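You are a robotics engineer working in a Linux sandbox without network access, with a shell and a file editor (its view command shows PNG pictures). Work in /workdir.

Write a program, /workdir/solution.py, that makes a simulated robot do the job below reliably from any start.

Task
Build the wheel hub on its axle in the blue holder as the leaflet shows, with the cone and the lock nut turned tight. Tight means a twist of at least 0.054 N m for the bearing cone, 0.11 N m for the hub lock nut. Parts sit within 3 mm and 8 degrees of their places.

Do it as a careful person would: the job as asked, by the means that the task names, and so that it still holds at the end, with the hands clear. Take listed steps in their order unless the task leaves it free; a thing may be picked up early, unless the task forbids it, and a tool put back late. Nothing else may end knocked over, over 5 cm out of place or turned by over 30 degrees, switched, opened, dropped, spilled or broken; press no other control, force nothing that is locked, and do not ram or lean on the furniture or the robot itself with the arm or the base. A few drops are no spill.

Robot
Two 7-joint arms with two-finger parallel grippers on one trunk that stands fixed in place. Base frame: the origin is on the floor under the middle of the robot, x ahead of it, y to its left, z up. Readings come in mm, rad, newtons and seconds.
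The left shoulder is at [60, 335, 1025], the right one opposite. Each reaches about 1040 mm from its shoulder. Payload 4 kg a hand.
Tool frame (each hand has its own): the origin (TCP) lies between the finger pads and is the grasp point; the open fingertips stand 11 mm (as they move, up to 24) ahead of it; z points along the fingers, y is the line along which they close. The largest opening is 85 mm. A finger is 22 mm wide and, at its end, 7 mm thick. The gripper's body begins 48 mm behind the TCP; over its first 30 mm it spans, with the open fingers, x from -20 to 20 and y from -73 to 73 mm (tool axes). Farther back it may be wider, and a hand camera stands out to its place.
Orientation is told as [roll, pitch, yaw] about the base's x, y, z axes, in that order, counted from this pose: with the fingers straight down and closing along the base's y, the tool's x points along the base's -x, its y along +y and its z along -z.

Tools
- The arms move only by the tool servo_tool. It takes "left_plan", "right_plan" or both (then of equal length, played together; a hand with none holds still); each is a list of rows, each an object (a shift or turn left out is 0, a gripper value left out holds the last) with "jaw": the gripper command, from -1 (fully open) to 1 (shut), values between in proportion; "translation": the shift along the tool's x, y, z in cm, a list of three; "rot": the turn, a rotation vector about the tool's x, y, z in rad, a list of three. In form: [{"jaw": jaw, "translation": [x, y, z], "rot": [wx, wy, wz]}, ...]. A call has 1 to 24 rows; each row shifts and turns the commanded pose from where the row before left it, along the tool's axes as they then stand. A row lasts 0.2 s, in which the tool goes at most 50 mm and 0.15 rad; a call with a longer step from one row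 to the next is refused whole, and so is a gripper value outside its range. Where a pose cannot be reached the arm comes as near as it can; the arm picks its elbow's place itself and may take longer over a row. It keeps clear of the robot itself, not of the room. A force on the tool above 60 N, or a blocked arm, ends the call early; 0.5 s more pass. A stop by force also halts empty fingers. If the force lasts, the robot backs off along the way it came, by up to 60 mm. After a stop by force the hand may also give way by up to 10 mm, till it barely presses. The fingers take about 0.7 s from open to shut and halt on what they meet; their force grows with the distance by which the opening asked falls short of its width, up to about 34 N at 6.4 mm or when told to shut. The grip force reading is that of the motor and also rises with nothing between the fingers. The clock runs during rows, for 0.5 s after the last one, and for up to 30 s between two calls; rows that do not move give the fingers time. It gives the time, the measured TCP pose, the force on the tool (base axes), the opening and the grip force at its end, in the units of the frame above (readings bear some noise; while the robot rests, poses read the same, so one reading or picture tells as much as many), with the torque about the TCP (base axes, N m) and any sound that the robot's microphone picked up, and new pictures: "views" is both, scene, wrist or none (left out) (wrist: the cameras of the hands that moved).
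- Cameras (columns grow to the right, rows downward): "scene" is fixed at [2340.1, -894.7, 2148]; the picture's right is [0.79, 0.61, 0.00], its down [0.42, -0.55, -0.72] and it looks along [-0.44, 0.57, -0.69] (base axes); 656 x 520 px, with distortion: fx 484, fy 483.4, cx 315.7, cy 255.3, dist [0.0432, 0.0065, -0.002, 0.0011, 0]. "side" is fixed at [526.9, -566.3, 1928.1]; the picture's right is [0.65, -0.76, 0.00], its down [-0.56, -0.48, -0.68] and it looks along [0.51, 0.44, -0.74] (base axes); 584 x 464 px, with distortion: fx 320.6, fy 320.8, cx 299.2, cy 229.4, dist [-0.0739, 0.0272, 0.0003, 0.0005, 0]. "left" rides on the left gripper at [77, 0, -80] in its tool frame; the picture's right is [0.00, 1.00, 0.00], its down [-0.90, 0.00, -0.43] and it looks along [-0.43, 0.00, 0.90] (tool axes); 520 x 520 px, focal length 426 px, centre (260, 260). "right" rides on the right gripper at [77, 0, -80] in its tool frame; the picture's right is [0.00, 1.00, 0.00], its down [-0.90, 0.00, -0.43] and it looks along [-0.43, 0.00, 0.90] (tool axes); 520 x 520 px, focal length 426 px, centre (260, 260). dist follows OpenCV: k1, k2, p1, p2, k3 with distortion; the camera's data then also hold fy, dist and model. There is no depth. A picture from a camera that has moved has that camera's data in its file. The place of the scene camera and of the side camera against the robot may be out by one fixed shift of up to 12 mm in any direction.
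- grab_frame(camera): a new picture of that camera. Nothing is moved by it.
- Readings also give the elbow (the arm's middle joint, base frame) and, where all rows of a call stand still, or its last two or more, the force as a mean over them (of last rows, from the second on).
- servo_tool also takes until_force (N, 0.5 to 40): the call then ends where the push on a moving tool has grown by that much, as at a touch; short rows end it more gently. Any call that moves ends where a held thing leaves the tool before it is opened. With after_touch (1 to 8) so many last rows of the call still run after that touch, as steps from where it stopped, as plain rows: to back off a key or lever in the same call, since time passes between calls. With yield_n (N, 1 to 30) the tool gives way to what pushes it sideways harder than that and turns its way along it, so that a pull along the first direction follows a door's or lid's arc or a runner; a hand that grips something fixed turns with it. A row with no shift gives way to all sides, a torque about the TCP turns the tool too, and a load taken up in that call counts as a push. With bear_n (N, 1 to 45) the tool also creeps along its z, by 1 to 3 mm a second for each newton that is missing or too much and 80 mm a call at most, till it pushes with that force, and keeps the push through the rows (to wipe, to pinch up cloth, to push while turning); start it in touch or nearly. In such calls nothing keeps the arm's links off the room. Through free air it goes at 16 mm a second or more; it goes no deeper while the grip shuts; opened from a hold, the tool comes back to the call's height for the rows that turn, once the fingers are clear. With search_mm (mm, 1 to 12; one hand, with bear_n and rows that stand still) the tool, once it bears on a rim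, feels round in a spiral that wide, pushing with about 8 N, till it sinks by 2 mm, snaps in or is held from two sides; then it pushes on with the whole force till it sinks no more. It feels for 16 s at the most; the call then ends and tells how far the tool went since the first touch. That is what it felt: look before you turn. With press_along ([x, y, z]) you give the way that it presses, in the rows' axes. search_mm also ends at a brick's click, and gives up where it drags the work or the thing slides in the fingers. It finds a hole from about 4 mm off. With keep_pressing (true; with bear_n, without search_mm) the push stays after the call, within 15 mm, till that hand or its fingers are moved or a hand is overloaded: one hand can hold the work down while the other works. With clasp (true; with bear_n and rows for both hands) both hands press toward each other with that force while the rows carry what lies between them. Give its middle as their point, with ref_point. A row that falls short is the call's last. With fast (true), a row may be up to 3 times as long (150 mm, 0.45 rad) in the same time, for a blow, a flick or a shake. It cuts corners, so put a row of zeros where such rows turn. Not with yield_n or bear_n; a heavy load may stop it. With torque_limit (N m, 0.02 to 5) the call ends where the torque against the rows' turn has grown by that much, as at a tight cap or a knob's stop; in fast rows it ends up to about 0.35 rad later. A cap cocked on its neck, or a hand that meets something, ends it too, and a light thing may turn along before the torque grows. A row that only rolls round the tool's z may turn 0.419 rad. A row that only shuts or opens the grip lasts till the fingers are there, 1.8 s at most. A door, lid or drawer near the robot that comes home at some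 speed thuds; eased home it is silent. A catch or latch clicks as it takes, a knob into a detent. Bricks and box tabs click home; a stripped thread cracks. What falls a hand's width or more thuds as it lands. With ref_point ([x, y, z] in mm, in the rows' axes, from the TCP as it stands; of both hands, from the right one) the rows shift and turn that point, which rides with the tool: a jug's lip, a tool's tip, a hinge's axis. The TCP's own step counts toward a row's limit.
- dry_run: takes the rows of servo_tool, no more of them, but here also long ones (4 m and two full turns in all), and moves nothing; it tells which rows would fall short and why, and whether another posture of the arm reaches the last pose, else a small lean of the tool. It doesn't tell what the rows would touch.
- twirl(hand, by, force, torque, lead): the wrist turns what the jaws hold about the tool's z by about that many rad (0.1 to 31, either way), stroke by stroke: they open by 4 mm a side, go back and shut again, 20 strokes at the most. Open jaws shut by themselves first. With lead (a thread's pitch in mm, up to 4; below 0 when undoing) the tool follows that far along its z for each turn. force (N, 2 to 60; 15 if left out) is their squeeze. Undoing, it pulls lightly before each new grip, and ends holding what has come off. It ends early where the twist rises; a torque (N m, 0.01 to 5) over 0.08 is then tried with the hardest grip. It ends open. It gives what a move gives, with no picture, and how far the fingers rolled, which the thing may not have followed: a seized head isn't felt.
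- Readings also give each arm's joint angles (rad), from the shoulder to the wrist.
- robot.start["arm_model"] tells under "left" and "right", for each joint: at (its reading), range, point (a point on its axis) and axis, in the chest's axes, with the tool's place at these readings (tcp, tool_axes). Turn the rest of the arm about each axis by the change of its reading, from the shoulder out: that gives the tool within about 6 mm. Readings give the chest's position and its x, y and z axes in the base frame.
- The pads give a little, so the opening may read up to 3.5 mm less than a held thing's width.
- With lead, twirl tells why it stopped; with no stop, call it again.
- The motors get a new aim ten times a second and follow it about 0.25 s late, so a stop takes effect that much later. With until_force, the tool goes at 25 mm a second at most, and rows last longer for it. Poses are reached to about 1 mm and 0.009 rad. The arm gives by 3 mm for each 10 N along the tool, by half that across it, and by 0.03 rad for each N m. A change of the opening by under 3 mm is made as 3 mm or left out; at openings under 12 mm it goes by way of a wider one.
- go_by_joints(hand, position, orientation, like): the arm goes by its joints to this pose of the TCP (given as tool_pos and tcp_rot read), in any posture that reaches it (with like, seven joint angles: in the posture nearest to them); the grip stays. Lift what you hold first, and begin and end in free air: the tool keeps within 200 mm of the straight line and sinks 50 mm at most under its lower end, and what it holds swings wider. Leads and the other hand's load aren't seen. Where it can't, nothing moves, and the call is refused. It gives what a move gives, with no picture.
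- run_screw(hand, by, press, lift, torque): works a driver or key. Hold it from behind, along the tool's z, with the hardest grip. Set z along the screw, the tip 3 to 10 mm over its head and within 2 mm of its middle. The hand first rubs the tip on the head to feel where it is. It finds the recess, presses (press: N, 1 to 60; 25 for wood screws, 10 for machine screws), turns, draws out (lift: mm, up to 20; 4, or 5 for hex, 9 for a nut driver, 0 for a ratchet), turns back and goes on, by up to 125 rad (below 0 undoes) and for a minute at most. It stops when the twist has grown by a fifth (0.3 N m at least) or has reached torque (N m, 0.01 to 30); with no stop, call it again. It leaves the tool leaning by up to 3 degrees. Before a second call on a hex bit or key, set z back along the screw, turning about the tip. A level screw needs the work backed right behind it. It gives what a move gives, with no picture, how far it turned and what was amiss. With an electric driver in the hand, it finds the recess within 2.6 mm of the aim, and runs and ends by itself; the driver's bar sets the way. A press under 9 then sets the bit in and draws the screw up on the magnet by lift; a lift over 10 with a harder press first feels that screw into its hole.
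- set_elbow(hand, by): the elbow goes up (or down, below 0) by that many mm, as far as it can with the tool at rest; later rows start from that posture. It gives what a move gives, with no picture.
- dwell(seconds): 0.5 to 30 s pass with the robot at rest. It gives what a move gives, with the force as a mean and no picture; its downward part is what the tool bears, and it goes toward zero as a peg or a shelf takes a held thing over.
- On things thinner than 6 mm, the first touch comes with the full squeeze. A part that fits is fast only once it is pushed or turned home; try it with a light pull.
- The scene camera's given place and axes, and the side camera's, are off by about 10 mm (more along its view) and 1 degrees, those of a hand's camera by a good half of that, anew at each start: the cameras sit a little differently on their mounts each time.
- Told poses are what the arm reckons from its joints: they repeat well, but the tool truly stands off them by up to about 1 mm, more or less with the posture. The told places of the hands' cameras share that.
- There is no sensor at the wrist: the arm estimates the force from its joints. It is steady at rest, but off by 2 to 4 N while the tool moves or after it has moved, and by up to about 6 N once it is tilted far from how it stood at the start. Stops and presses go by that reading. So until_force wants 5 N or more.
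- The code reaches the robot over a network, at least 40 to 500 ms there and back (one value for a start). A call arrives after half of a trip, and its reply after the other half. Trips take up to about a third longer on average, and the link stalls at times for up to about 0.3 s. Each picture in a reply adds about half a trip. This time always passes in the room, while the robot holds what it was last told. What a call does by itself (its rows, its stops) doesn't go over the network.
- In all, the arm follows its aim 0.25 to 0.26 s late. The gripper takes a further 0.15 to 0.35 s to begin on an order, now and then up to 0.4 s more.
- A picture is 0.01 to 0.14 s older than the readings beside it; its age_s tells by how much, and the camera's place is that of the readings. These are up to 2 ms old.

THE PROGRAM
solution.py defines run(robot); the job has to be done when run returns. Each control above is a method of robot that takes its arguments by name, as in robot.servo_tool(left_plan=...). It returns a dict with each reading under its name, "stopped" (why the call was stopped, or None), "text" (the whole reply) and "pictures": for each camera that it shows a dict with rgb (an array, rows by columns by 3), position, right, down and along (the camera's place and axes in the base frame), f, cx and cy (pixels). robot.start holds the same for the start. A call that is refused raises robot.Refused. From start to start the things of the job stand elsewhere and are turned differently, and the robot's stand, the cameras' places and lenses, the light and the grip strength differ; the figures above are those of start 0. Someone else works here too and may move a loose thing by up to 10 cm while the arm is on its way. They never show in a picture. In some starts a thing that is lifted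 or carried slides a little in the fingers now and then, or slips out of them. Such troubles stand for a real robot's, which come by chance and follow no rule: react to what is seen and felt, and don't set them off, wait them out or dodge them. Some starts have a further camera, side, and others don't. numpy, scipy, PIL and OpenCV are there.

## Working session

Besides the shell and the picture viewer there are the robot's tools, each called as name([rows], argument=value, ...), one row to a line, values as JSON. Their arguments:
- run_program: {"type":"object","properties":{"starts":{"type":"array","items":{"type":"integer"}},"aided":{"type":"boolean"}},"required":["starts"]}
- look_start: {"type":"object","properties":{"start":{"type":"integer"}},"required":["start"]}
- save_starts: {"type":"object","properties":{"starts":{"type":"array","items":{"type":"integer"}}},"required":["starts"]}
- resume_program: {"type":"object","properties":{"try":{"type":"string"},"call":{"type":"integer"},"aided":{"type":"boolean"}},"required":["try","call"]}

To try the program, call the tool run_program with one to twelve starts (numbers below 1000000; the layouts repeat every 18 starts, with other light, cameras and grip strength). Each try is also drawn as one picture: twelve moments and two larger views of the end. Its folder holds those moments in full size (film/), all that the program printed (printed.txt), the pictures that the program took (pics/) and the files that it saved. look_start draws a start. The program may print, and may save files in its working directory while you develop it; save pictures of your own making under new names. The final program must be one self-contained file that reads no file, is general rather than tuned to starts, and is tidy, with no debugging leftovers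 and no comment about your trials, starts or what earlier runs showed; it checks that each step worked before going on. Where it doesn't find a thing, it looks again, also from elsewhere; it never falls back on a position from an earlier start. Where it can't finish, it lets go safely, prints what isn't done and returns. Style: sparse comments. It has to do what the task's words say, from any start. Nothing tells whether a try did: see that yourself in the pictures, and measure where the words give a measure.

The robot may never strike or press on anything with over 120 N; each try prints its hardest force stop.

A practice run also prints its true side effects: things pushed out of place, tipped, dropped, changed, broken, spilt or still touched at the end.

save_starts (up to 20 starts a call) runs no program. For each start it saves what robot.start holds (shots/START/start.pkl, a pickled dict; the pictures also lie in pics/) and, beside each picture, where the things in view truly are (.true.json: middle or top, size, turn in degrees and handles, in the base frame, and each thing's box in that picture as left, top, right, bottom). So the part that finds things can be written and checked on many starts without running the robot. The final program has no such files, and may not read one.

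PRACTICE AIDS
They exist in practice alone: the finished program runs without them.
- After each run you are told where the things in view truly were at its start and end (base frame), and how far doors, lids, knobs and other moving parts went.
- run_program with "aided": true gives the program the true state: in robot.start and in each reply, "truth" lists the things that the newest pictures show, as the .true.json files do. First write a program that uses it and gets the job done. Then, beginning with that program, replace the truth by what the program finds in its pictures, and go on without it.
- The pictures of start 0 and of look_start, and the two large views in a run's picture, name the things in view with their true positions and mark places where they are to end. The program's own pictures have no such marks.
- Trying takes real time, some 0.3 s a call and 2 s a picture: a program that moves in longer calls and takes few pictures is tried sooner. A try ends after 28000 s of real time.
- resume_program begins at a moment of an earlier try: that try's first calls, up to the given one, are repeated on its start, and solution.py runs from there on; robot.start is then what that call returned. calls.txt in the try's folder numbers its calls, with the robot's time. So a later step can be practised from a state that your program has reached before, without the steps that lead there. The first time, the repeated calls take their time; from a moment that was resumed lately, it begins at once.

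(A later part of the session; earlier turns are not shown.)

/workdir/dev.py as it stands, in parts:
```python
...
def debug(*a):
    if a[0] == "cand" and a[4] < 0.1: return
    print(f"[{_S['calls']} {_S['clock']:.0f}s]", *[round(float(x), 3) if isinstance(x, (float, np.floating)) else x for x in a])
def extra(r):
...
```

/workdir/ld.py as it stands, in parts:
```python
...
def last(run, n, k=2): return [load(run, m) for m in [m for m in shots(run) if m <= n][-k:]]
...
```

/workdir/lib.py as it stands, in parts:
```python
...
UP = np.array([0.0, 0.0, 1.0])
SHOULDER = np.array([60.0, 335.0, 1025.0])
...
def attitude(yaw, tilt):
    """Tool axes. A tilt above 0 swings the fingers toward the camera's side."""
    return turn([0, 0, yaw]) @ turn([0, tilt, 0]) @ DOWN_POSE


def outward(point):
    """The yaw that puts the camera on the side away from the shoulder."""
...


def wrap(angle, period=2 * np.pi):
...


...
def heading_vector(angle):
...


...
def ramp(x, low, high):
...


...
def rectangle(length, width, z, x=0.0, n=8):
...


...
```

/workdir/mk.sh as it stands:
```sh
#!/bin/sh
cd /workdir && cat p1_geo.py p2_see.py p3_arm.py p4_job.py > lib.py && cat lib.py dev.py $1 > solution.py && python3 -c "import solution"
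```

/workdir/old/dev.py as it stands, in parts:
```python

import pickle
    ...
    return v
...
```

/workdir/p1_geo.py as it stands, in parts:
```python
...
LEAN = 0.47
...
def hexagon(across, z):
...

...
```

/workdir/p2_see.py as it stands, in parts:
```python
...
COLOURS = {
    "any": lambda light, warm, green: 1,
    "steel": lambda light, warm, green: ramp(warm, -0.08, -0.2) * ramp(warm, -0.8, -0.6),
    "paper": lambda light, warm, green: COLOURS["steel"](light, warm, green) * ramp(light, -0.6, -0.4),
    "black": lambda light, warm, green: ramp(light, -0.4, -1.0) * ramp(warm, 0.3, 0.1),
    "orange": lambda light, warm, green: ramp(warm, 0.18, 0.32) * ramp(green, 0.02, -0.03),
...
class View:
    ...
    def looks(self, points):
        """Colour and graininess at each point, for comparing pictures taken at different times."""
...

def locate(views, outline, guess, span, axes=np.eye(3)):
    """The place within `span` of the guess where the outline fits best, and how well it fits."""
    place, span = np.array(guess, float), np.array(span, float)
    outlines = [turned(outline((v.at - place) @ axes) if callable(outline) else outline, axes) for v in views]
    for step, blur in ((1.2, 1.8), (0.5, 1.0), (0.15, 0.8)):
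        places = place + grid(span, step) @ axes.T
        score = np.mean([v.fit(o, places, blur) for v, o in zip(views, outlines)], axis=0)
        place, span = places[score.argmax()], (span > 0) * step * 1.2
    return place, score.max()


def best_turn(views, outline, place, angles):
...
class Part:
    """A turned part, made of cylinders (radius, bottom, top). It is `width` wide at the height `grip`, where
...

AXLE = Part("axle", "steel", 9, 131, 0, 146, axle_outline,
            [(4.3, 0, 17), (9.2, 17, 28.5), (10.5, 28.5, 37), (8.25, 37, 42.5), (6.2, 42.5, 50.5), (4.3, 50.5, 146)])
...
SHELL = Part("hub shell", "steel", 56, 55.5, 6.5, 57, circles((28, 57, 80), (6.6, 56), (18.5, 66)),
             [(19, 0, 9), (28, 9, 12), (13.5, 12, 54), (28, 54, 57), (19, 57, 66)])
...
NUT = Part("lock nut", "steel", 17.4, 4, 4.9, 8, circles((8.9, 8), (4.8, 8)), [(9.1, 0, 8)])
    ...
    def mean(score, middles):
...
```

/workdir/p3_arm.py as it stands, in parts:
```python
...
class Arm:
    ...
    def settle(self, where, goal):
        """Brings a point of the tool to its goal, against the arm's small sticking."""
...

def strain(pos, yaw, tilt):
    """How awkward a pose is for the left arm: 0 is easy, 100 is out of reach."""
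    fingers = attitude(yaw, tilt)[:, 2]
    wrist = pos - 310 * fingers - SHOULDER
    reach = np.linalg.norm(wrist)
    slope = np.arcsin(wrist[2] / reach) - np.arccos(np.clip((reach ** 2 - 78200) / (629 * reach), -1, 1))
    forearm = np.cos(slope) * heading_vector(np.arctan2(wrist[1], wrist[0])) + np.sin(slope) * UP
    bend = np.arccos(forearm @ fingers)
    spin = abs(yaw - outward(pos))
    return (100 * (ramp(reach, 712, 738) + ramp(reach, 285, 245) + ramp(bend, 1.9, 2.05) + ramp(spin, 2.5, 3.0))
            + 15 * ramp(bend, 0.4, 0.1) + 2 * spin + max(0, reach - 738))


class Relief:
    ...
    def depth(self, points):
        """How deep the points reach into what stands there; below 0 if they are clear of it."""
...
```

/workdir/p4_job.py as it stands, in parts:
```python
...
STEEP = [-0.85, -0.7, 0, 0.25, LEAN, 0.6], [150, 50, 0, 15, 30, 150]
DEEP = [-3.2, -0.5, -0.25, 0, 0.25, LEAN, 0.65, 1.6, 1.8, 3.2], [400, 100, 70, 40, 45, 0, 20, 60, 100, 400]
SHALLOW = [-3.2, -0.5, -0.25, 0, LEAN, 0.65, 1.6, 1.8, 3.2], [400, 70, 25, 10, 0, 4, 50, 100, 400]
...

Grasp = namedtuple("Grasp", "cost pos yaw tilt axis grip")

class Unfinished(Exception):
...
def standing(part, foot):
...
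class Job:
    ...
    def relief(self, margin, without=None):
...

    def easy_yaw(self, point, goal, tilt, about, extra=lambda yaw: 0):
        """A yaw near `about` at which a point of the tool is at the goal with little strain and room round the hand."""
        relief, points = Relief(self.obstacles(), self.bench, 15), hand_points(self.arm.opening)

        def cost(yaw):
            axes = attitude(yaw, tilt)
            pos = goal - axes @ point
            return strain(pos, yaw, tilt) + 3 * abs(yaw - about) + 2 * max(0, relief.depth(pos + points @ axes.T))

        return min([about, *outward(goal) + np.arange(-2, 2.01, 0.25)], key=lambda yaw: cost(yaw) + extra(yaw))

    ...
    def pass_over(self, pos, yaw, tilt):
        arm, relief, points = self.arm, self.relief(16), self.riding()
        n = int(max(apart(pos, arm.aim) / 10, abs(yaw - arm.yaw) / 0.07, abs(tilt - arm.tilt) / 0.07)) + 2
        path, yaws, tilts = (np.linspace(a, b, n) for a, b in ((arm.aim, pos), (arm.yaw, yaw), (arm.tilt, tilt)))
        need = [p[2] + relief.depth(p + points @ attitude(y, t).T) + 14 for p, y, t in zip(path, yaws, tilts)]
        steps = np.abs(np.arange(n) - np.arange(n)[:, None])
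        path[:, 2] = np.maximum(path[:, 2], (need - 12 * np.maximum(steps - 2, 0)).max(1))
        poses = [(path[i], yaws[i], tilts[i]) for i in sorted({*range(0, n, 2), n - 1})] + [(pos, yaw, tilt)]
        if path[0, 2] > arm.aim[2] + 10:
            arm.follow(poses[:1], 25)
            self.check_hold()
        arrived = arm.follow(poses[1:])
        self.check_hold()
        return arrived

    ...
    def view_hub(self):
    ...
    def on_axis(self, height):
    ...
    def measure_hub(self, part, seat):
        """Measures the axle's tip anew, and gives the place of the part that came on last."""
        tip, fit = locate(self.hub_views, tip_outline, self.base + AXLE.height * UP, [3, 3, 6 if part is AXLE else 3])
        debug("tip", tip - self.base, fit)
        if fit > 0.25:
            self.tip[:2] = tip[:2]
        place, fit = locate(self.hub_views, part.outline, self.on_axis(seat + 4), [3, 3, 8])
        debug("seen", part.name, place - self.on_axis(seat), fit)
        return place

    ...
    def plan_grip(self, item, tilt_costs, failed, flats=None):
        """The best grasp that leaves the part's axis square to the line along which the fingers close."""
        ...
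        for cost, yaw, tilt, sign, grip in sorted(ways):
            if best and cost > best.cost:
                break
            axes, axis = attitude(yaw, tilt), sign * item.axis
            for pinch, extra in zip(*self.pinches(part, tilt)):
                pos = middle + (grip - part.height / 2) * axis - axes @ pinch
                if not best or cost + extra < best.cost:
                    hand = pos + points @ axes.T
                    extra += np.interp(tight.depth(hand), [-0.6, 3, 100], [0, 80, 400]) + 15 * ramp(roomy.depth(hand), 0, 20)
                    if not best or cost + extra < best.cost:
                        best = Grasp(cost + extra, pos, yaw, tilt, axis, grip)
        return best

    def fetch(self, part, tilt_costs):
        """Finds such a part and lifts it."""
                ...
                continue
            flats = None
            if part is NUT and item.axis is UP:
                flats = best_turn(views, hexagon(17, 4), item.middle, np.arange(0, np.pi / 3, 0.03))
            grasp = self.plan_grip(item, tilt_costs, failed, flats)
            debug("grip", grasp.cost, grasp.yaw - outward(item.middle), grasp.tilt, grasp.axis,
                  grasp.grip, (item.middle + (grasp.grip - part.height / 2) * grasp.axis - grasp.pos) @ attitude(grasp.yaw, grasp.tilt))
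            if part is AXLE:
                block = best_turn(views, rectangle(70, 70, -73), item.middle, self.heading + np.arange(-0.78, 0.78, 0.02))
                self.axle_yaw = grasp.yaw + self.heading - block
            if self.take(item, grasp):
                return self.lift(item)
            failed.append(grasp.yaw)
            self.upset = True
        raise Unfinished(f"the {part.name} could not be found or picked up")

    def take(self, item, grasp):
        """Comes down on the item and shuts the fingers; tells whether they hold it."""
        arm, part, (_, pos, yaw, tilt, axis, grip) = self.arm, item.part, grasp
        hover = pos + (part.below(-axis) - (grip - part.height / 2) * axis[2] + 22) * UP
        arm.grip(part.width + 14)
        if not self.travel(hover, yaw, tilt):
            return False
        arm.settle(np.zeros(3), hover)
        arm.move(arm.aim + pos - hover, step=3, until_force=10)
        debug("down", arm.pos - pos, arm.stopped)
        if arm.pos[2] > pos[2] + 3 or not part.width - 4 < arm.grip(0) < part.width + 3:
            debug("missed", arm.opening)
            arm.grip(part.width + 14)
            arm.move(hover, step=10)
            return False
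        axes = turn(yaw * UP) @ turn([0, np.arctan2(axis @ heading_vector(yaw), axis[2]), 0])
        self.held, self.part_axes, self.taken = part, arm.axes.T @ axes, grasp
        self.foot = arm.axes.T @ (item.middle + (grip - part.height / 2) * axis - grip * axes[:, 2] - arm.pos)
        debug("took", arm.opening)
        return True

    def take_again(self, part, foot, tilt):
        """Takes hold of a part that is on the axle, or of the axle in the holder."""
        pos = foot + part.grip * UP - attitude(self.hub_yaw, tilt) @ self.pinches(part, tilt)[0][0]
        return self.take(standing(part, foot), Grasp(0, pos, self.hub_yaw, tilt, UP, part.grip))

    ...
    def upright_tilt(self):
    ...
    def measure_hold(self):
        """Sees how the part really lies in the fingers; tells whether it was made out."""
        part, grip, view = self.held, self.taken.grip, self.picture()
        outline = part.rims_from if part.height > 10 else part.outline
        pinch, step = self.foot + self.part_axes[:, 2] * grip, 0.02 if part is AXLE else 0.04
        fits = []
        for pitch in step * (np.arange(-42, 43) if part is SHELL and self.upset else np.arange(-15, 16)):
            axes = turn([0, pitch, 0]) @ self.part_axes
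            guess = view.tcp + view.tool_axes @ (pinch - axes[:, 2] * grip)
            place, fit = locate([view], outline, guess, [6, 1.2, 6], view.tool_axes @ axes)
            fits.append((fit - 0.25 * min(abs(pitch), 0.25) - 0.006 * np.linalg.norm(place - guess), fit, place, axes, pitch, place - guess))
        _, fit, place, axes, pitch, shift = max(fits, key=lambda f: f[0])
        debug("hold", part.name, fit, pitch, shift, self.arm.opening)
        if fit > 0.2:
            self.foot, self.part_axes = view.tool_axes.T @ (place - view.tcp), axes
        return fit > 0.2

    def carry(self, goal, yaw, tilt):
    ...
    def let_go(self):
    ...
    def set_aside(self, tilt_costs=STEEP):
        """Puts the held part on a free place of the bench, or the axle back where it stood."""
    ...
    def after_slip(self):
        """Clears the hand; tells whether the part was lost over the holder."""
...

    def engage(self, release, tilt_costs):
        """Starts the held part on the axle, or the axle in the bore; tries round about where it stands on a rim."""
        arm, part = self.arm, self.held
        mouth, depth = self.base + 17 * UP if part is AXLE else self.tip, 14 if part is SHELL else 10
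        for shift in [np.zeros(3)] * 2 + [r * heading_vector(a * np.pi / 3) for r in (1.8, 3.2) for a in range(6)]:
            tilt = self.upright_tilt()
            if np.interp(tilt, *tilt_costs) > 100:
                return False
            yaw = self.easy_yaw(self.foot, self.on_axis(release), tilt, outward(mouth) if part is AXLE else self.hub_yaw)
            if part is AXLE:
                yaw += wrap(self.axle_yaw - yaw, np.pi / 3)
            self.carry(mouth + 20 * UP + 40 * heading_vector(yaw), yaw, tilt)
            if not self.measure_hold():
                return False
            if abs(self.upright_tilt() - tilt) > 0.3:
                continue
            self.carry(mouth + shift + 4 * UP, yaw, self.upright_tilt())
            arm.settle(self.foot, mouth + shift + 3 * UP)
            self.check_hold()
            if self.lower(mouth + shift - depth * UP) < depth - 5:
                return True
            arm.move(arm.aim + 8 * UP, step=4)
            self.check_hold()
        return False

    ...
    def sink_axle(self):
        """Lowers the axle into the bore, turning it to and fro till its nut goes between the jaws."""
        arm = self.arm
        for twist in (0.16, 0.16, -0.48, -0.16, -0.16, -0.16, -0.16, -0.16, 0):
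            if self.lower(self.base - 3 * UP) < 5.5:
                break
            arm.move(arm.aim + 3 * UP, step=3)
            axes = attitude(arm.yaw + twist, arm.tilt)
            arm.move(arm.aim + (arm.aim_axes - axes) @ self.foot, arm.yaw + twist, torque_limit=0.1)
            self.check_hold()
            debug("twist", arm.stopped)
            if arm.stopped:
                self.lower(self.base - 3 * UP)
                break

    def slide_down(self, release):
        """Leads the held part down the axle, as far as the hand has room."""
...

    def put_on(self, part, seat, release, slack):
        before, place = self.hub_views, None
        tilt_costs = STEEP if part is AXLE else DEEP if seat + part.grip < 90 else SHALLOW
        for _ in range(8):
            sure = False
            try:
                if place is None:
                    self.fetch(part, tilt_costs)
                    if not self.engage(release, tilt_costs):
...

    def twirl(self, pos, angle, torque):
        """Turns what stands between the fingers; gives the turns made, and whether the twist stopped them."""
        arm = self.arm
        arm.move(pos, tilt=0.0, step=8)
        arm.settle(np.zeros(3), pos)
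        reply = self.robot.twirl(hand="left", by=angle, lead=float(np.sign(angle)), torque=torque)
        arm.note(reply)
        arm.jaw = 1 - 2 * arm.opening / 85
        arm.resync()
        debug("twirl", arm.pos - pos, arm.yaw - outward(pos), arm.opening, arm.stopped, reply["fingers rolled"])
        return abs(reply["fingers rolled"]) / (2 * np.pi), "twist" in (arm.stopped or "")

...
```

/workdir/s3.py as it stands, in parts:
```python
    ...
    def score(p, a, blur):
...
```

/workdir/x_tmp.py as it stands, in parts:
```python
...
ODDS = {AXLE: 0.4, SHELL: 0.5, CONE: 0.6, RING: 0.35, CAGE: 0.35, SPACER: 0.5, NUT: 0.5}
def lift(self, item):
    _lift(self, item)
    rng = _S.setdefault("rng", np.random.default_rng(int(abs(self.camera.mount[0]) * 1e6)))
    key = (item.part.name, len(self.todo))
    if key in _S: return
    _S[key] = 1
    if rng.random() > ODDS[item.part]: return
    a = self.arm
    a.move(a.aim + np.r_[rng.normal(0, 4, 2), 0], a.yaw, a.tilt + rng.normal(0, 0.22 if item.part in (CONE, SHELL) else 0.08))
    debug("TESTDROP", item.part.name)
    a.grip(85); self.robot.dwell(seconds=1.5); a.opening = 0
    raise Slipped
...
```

```bash
cd /workdir && python3 - <<'EOF'
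import re
def sub(f, a, b, n=1):
    s = open(f).read()
    assert s.count(a) == n, (f, a, s.count(a))
    open(f, "w").write(s.replace(a, b))
P2, P3, P4 = "p2_see.py", "p3_arm.py", "p4_job.py"
sub(P2, '''    "paper": lambda''', '''    "iron": lambda light, warm, green: COLOURS["steel"](light, warm, green) * ramp(light, 0.1, -0.2),
    "paper": lambda''')
sub(P2, 'AXLE = Part("axle", "steel"', 'AXLE = Part("axle", "iron"')
sub(P2, '''def locate(views, outline, guess, span, axes=np.eye(3)):
    """The place within `span` of the guess where the outline fits best, and how well it fits."""
''', '''def locate(views, outline, guess, span, axes=np.eye(3), pull=0.0):
    """The place within `span` of the guess where the outline fits best, and its score. Each mm off costs `pull`."""
''')
sub(P2, '''        score = np.mean([v.fit(o, places, blur) for v, o in zip(views, outlines)], axis=0)
''', '''        score = np.mean([v.fit(o, places, blur) for v, o in zip(views, outlines)], axis=0)
        score -= pull * np.linalg.norm(places - guess, axis=1)
''')
sub(P4, '''            place, fit = locate([view], outline, guess, [6, 1.2, 6], view.tool_axes @ axes)
            fits.append((fit - 0.25 * min(abs(pitch), 0.25) - 0.006 * np.linalg.norm(place - guess), fit, place, axes, pitch, place - guess))
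        _, fit, place, axes, pitch, shift = max(fits, key=lambda f: f[0])
        debug("hold", part.name, fit, pitch, shift, self.arm.opening)
''', '''            place, fit = locate([view], outline, guess, [6, 1.2, 6], view.tool_axes @ axes, pull=0.015)
            fits.append((fit - 0.25 * min(abs(pitch), 0.25), fit, place, axes))
        _, fit, place, axes = max(fits, key=lambda f: f[0])
        debug("hold", part.name, fit, np.arcsin(np.cross(self.part_axes[:, 2], axes[:, 2])[1]),
              place - view.tcp - view.tool_axes @ (pinch - axes[:, 2] * grip), self.arm.opening)
''')
# reach
sub(P3, '''def strain(pos, yaw, tilt):
    """How awkward a pose is for the left arm: 0 is easy, 100 is out of reach."""
    fingers = attitude(yaw, tilt)[:, 2]
    wrist = pos - 310 * fingers - SHOULDER
    reach = np.linalg.norm(wrist)
''', '''def wrist_at(pos, yaw, tilt):
    """The place of the wrist, from the shoulder."""
    return pos - 310 * attitude(yaw, tilt)[:, 2] - SHOULDER


def strain(pos, yaw, tilt):
    """How awkward a pose is for the left arm: 0 is easy, 100 is out of reach."""
    wrist = wrist_at(pos, yaw, tilt)
    reach = np.linalg.norm(wrist)
''')
sub(P3, "bend = np.arccos(forearm @ fingers)", "bend = np.arccos(forearm @ attitude(yaw, tilt)[:, 2])")
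sub(P4, '''        need = [p[2] + relief.depth''', '''        reach = np.array([np.linalg.norm(wrist_at(*pose)) for pose in zip(path, yaws, tilts)])
        path += 1.2 * np.maximum(reach - max(705, reach[0], reach[-1]), 0)[:, None] * heading_vector(outward(pos))
        need = [p[2] + relief.depth''')
sub(P4, '''    def easy_yaw(self, point, goal, tilt, about, extra=lambda yaw: 0):''', '''    def easy_yaw(self, point, goal, tilt, about, extra=lambda yaw: 0, step=0.25):''')
sub(P4, '''        return min([about, *outward(goal) + np.arange(-2, 2.01, 0.25)], key=lambda yaw: cost(yaw) + extra(yaw))''',
 '''        yaws = [yaw for yaw in about + step * np.arange(-24, 25) if abs(yaw - outward(goal)) < 2.4]
        return min(yaws, key=lambda yaw: cost(yaw) + extra(yaw))''')
sub(P4, '''        mouth, depth = self.base + 17 * UP if part is AXLE else self.tip, 14 if part is SHELL else 10
''', '''        mouth, depth = self.base + 15.5 * UP if part is AXLE else self.tip, 14 if part is SHELL else 10
''')
sub(P4, '''            yaw = self.easy_yaw(self.foot, self.on_axis(release), tilt, outward(mouth) if part is AXLE else self.hub_yaw)
            if part is AXLE:
                yaw += wrap(self.axle_yaw - yaw, np.pi / 3)
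            self.carry(mouth + 20 * UP + 40 * heading_vector(yaw), yaw, tilt)
''', '''            yaw = self.axle_yaw(tilt) if part is AXLE else self.easy_yaw(self.foot, self.on_axis(release), tilt, self.hub_yaw)
            self.carry(mouth + 21 * UP + 40 * heading_vector(yaw), yaw, tilt)
''')
sub(P4, '''            self.carry(mouth + shift + 4 * UP, yaw, self.upright_tilt())
            arm.settle(self.foot, mouth + shift + 3 * UP)
''', '''            if not self.carry(mouth + shift + 5 * UP, yaw, self.upright_tilt()):
                return False
            arm.settle(self.foot, mouth + shift + 4 * UP)
''')
sub(P4, '''    def engage(self, release, tilt_costs):''', '''    def axle_yaw(self, tilt):
        """A yaw that lines the axle's nut up with the jaws if its flats are known, and leaves room to turn it."""
        def turning(yaw):
            return sum(strain(self.base + 20 * UP - attitude(y, tilt) @ self.foot, y, tilt) for y in (yaw - 0.5, yaw + 0.5)) / 2

        if self.taken.axis is not UP:
            return self.easy_yaw(self.foot, self.base, tilt, self.arm.yaw, turning)
        about = outward(self.base) + wrap(self.taken.yaw + self.heading - self.axle_flats - outward(self.base), np.pi / 3)
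        return self.easy_yaw(self.foot, self.base, tilt, about, turning, np.pi / 3)

    def engage(self, release, tilt_costs):''')
sub(P4, '''                block = best_turn(views, rectangle(70, 70, -73), item.middle, self.heading + np.arange(-0.78, 0.78, 0.02))
                self.axle_yaw = grasp.yaw + self.heading - block
''', '''                angles = self.heading + np.arange(-0.78, 0.78, 0.02)
                self.axle_flats = best_turn(views, rectangle(70, 70, -73), item.middle, angles)
''')
sub(P4, '''        for twist in (0.16, 0.16, -0.48, -0.16, -0.16, -0.16, -0.16, -0.16, 0):''', '''        for twist in (0.16, 0.16, -0.48, -0.16, -0.16, -0.16, 1.12, 0.16, 0):''')
sub(P4, "arm.yaw + twist, torque_limit=0.1)", "arm.yaw + twist, torque_limit=0.1 + 0.3 * abs(arm.tilt))")
# clash
sub(P4, 'Grasp = namedtuple("Grasp", "cost pos yaw tilt axis grip")', 'Grasp = namedtuple("Grasp", "cost pos yaw tilt axis grip clash")')
sub(P4, '''                    extra += np.interp(tight.depth(hand), [-0.6, 3, 100], [0, 80, 400]) + 15 * ramp(roomy.depth(hand), 0, 20)
''', '''                    clash = tight.depth(hand)
                    extra += np.interp(clash, [-0.6, 3, 100], [0, 80, 400]) + 15 * ramp(roomy.depth(hand), 0, 20)
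''')
sub(P4, "best = Grasp(cost + extra, pos, yaw, tilt, axis, grip)", "best = Grasp(cost + extra, pos, yaw, tilt, axis, grip, clash)")
sub(P4, "(_, pos, yaw, tilt, axis, grip) = self.arm", "(_, pos, yaw, tilt, axis, grip, _) = self.arm")
sub(P4, "Grasp(0, pos, self.hub_yaw, tilt, UP, part.grip))", "Grasp(0, pos, self.hub_yaw, tilt, UP, part.grip, 0))")
EOF
grep -n "debug(\"grip\"" -B12 -A14 p4_job.py; grep -h "^\[.*\] grip" runs/02[789]_start*/printed.txt | awk '{print $4}' | sort -n | tail -30 | tr '\n' ' '
```

```text
348-            grasp, item = min(((self.plan_grip(i, tilt_costs, failed), i) for i in items), key=lambda way: way[0].cost)
349-            guess = item.middle
350-            views = self.close_look(item, grasp.yaw, grasp.tilt, mistaken)
351-            debug("close", part.name, item.middle, bool(views))
352-            if not views:
353-                self.loose.remove(item)
354-                mistaken += [guess] * self.upset
355-                continue
356-            flats = None
357-            if part is NUT and item.axis is UP:
358-                flats = best_turn(views, hexagon(17, 4), item.middle, np.arange(0, np.pi / 3, 0.03))
359-            grasp = self.plan_grip(item, tilt_costs, failed, flats)
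360:            debug("grip", grasp.cost, grasp.yaw - outward(item.middle), grasp.tilt, grasp.axis,
361-                  grasp.grip, (item.middle + (grasp.grip - part.height / 2) * grasp.axis - grasp.pos) @ attitude(grasp.yaw, grasp.tilt))
362-            if part is AXLE:
363-                angles = self.heading + np.arange(-0.78, 0.78, 0.02)
364-                self.axle_flats = best_turn(views, rectangle(70, 70, -73), item.middle, angles)
365-            if self.take(item, grasp):
366-                return self.lift(item)
367-            failed.append(grasp.yaw)
368-            self.upset = True
369-        raise Unfinished(f"the {part.name} could not be found or picked up")
370-
371-    def take(self, item, grasp):
372-        """Comes down on the item and shuts the fingers; tells whether they hold it."""
373-        arm, part, (_, pos, yaw, tilt, axis, grip, _) = self.arm, item.part, grasp
374-        hover = pos + (part.below(-axis) - (grip - part.height / 2) * axis[2] + 22) * UP
80.341 85.866 99.465 103.632 105.146 106.126 113.319 117.144 140.28 149.512 155.595 166.719 168.902 173.874 176.928 309.396 387.901 408.453 447.72 452.449 458.939 464.424 464.587 464.985 477.366 491.098 496.712 503.818 521.127 546.313 
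```

```bash
cd /workdir && cat > ed.py <<'EOF'
def sub(f, a, b, n=1):
    s = open(f).read()
    assert s.count(a) == n, (f, a, s.count(a))
    open(f, "w").write(s.replace(a, b))
P1, P2, P3, P4 = "p1_geo.py", "p2_see.py", "p3_arm.py", "p4_job.py"
EOF
python3 - <<'EOF'
from ed import *
sub(P4, '''            if not views:
                self.loose.remove(item)
                mistaken += [guess] * self.upset
                continue
            flats = None
            if part is NUT and item.axis is UP:
                flats = best_turn(views, hexagon(17, 4), item.middle, np.arange(0, np.pi / 3, 0.03))
            grasp = self.plan_grip(item, tilt_costs, failed, flats)
            debug("grip", grasp.cost, grasp.yaw - outward(item.middle), grasp.tilt, grasp.axis,
''', '''            flats = None
            if views and part is NUT and item.axis is UP:
                flats = best_turn(views, hexagon(17, 4), item.middle, np.arange(0, np.pi / 3, 0.03))
            grasp = views and self.plan_grip(item, tilt_costs, failed, flats)
            if not grasp or grasp.clash > 20:
                self.loose.remove(item)
                mistaken += [guess] * self.upset
                continue
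            debug("grip", grasp.cost, grasp.clash, grasp.yaw - outward(item.middle), grasp.tilt, grasp.axis,
''')
s = open(P4).read()
a, b = s.index("    def put_on("), s.index("    def twirl(")
s = s[:a] + '''    def check_hub(self, part, seat, before, sure):
        """Looks whether the part has come onto the axle, or the axle into the holder; gives its place or None."""
        self.stack.append((*self.base[:2], part.width / 2 + 1, self.base[2] + seat + part.height))
        self.view_hub()
        points = self.on_axis(seat) + (np.arange(32, 60, 4)[:, None] * UP if part is AXLE else part.face)
        change = np.median([np.linalg.norm(a.looks(points) - b.looks(points), axis=1) for a, b in zip(before, self.hub_views)])
        debug("change", change)
        if change > (0.15 if sure else 0.25):
            return self.measure_hub(part, seat)
        self.stack.pop()
        return None

    def put_on(self, part, seat, release, slack):
        before, place = self.hub_views, None
        tilt_costs = STEEP if part is AXLE else DEEP if seat + part.grip < 90 else SHALLOW
        for _ in range(8):
            sure = False
            try:
                if place is None:
                    self.fetch(part, tilt_costs)
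                    if not self.engage(release, tilt_costs):
                        self.set_aside(tilt_costs)
                        continue
                if place is None or self.take_again(part, place, LEAN):
                    self.sink_axle() if part is AXLE else self.slide_down(release)
                    self.let_go()
                    sure = True
            except Slipped:
                if not self.after_slip():
                    continue
            place = self.check_hub(part, seat, before, sure)
            if place is not None and place[2] < self.base[2] + seat + slack:
                if part is SHELL:
                    self.cup = place
                return
            if place is not None and part is AXLE:
                self.upset, self.stack, self.loose, place = True, [], self.loose + [standing(part, place)], None
        raise Unfinished(f"the {part.name} would not go to its place")

''' + s[b:]
open(P4, "w").write(s)
EOF
grep -h "seen axle\|tip " runs/02[789]_start*/printed.txt | grep -B1 "seen axle" | head -60
```

```text
[54 97s] tip [  1.05   0.9  144.2 ] 0.607
[54 97s] seen axle [ 0.88  1.07 -0.75] 0.531
--
[103 183s] tip [  0.35   0.35 144.65] 0.63
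[103 183s] seen axle [ 0.36  0.51 -1.5 ] 0.535
--
[79 167s] tip [  0.35   0.15 144.65] 0.58
[79 167s] seen axle [ 0.56 -0.15  0.5 ] 0.504
--
[55 117s] tip [  0.5   0.2 145.5] 0.547
[55 117s] seen axle [ 0.41  0.36 -0.55] 0.491
--
[57 107s] tip [  0.15   0.   142.1 ] 0.572
[57 107s] seen axle [ 0.15  0.   -3.7 ] 0.498
--
[57 122s] tip [  0.7   -0.15 143.95] 0.637
[57 122s] seen axle [ 0.72 -0.15 -2.1 ] 0.531
--
[51 100s] tip [  1.2   -0.55 145.3 ] 0.664
[51 100s] seen axle [ 1.38 -0.57 -0.8 ] 0.54
--
[130 290s] tip [  2.6    0.35 150.95] 0.591
[130 290s] seen axle [2.47 0.21 5.15] 0.459
[158 341s] tip [  0.35   0.   144.05] 0.556
[158 341s] seen axle [ 0.36  0.   -2.  ] 0.498
[81 146s] tip [  0.85   0.   145.15] 0.583
[81 146s] seen axle [ 0.72  0.   -0.65] 0.522
```

```bash
cd /workdir && python3 - <<'EOF'
from ed import *
sub(P4, '''        """Measures the axle's tip anew, and gives the place of the part that came on last."""
        tip, fit = locate(self.hub_views, tip_outline, self.base + AXLE.height * UP, [3, 3, 6 if part is AXLE else 3])
        debug("tip", tip - self.base, fit)
        if fit > 0.25:
            self.tip[:2] = tip[:2]
''', '''        """Measures the axle's tip anew, and gives the place of the part that came on last."""
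        tip, fit = locate(self.hub_views, tip_outline, self.base + AXLE.height * UP, [3, 3, 6 if part is AXLE else 3])
        debug("tip", tip - self.base, fit)
        self.upright = fit > 0.35
        if self.upright:
            self.tip[:2] = tip[:2]
''')
sub(P4, '''            if place is not None and place[2] < self.base[2] + seat + slack:
                if part is SHELL:
                    self.cup = place
                return
            if place is not None and part is AXLE:
                self.upset, self.stack, self.loose, place = True, [], self.loose + [standing(part, place)], None
''', '''            if place is None:
                continue
            if place[2] < self.base[2] + seat + slack and (self.upright or part is not AXLE):
                if part is SHELL:
                    self.cup = place
                return
            if part is AXLE:
                self.loose.append(standing(part, place))
                self.upset, self.stack, place = True, [], None
''')
EOF
grep -h "\] tip " runs/02[4789]_start*/printed.txt | awk '{print $NF}' | sort -n | head -20 | tr '\n' ' '
cat > x_axle.py <<'EOF'

ODDS[AXLE] = 1.0
_put = Job.put_on
def put_on(self, part, *a):
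    if part is not AXLE: raise Unfinished("test over")
    _put(self, part, *a)
Job.put_on = put_on
EOF
sed -i 's/rng.normal(0, 4, 2), 0\], a.yaw, a.tilt + rng.normal(0, 0.22 if item.part in (CONE, SHELL) else 0.08))/rng.normal(0, 2.5 if item.part is AXLE else 4, 2), 0], a.yaw, a.tilt + rng.normal(0, 0.22 if item.part in (CONE, SHELL) else 0.03 if item.part is AXLE else 0.08))/' x_drop.py
cat x_drop.py x_axle.py > x_tmp.py && ./mk.sh x_tmp.py && echo built
```

```text
0.36 0.402 0.418 0.43 0.438 0.44 0.444 0.445 0.452 0.455 0.456 0.458 0.46 0.464 0.467 0.47 0.471 0.474 0.475 0.478 built
```

```bash
cd /workdir && sed -i 's/self.upright = fit > 0.35/self.upright = fit > 0.28/' p4_job.py && ./mk.sh x_tmp.py && echo built
```

```text
built
```

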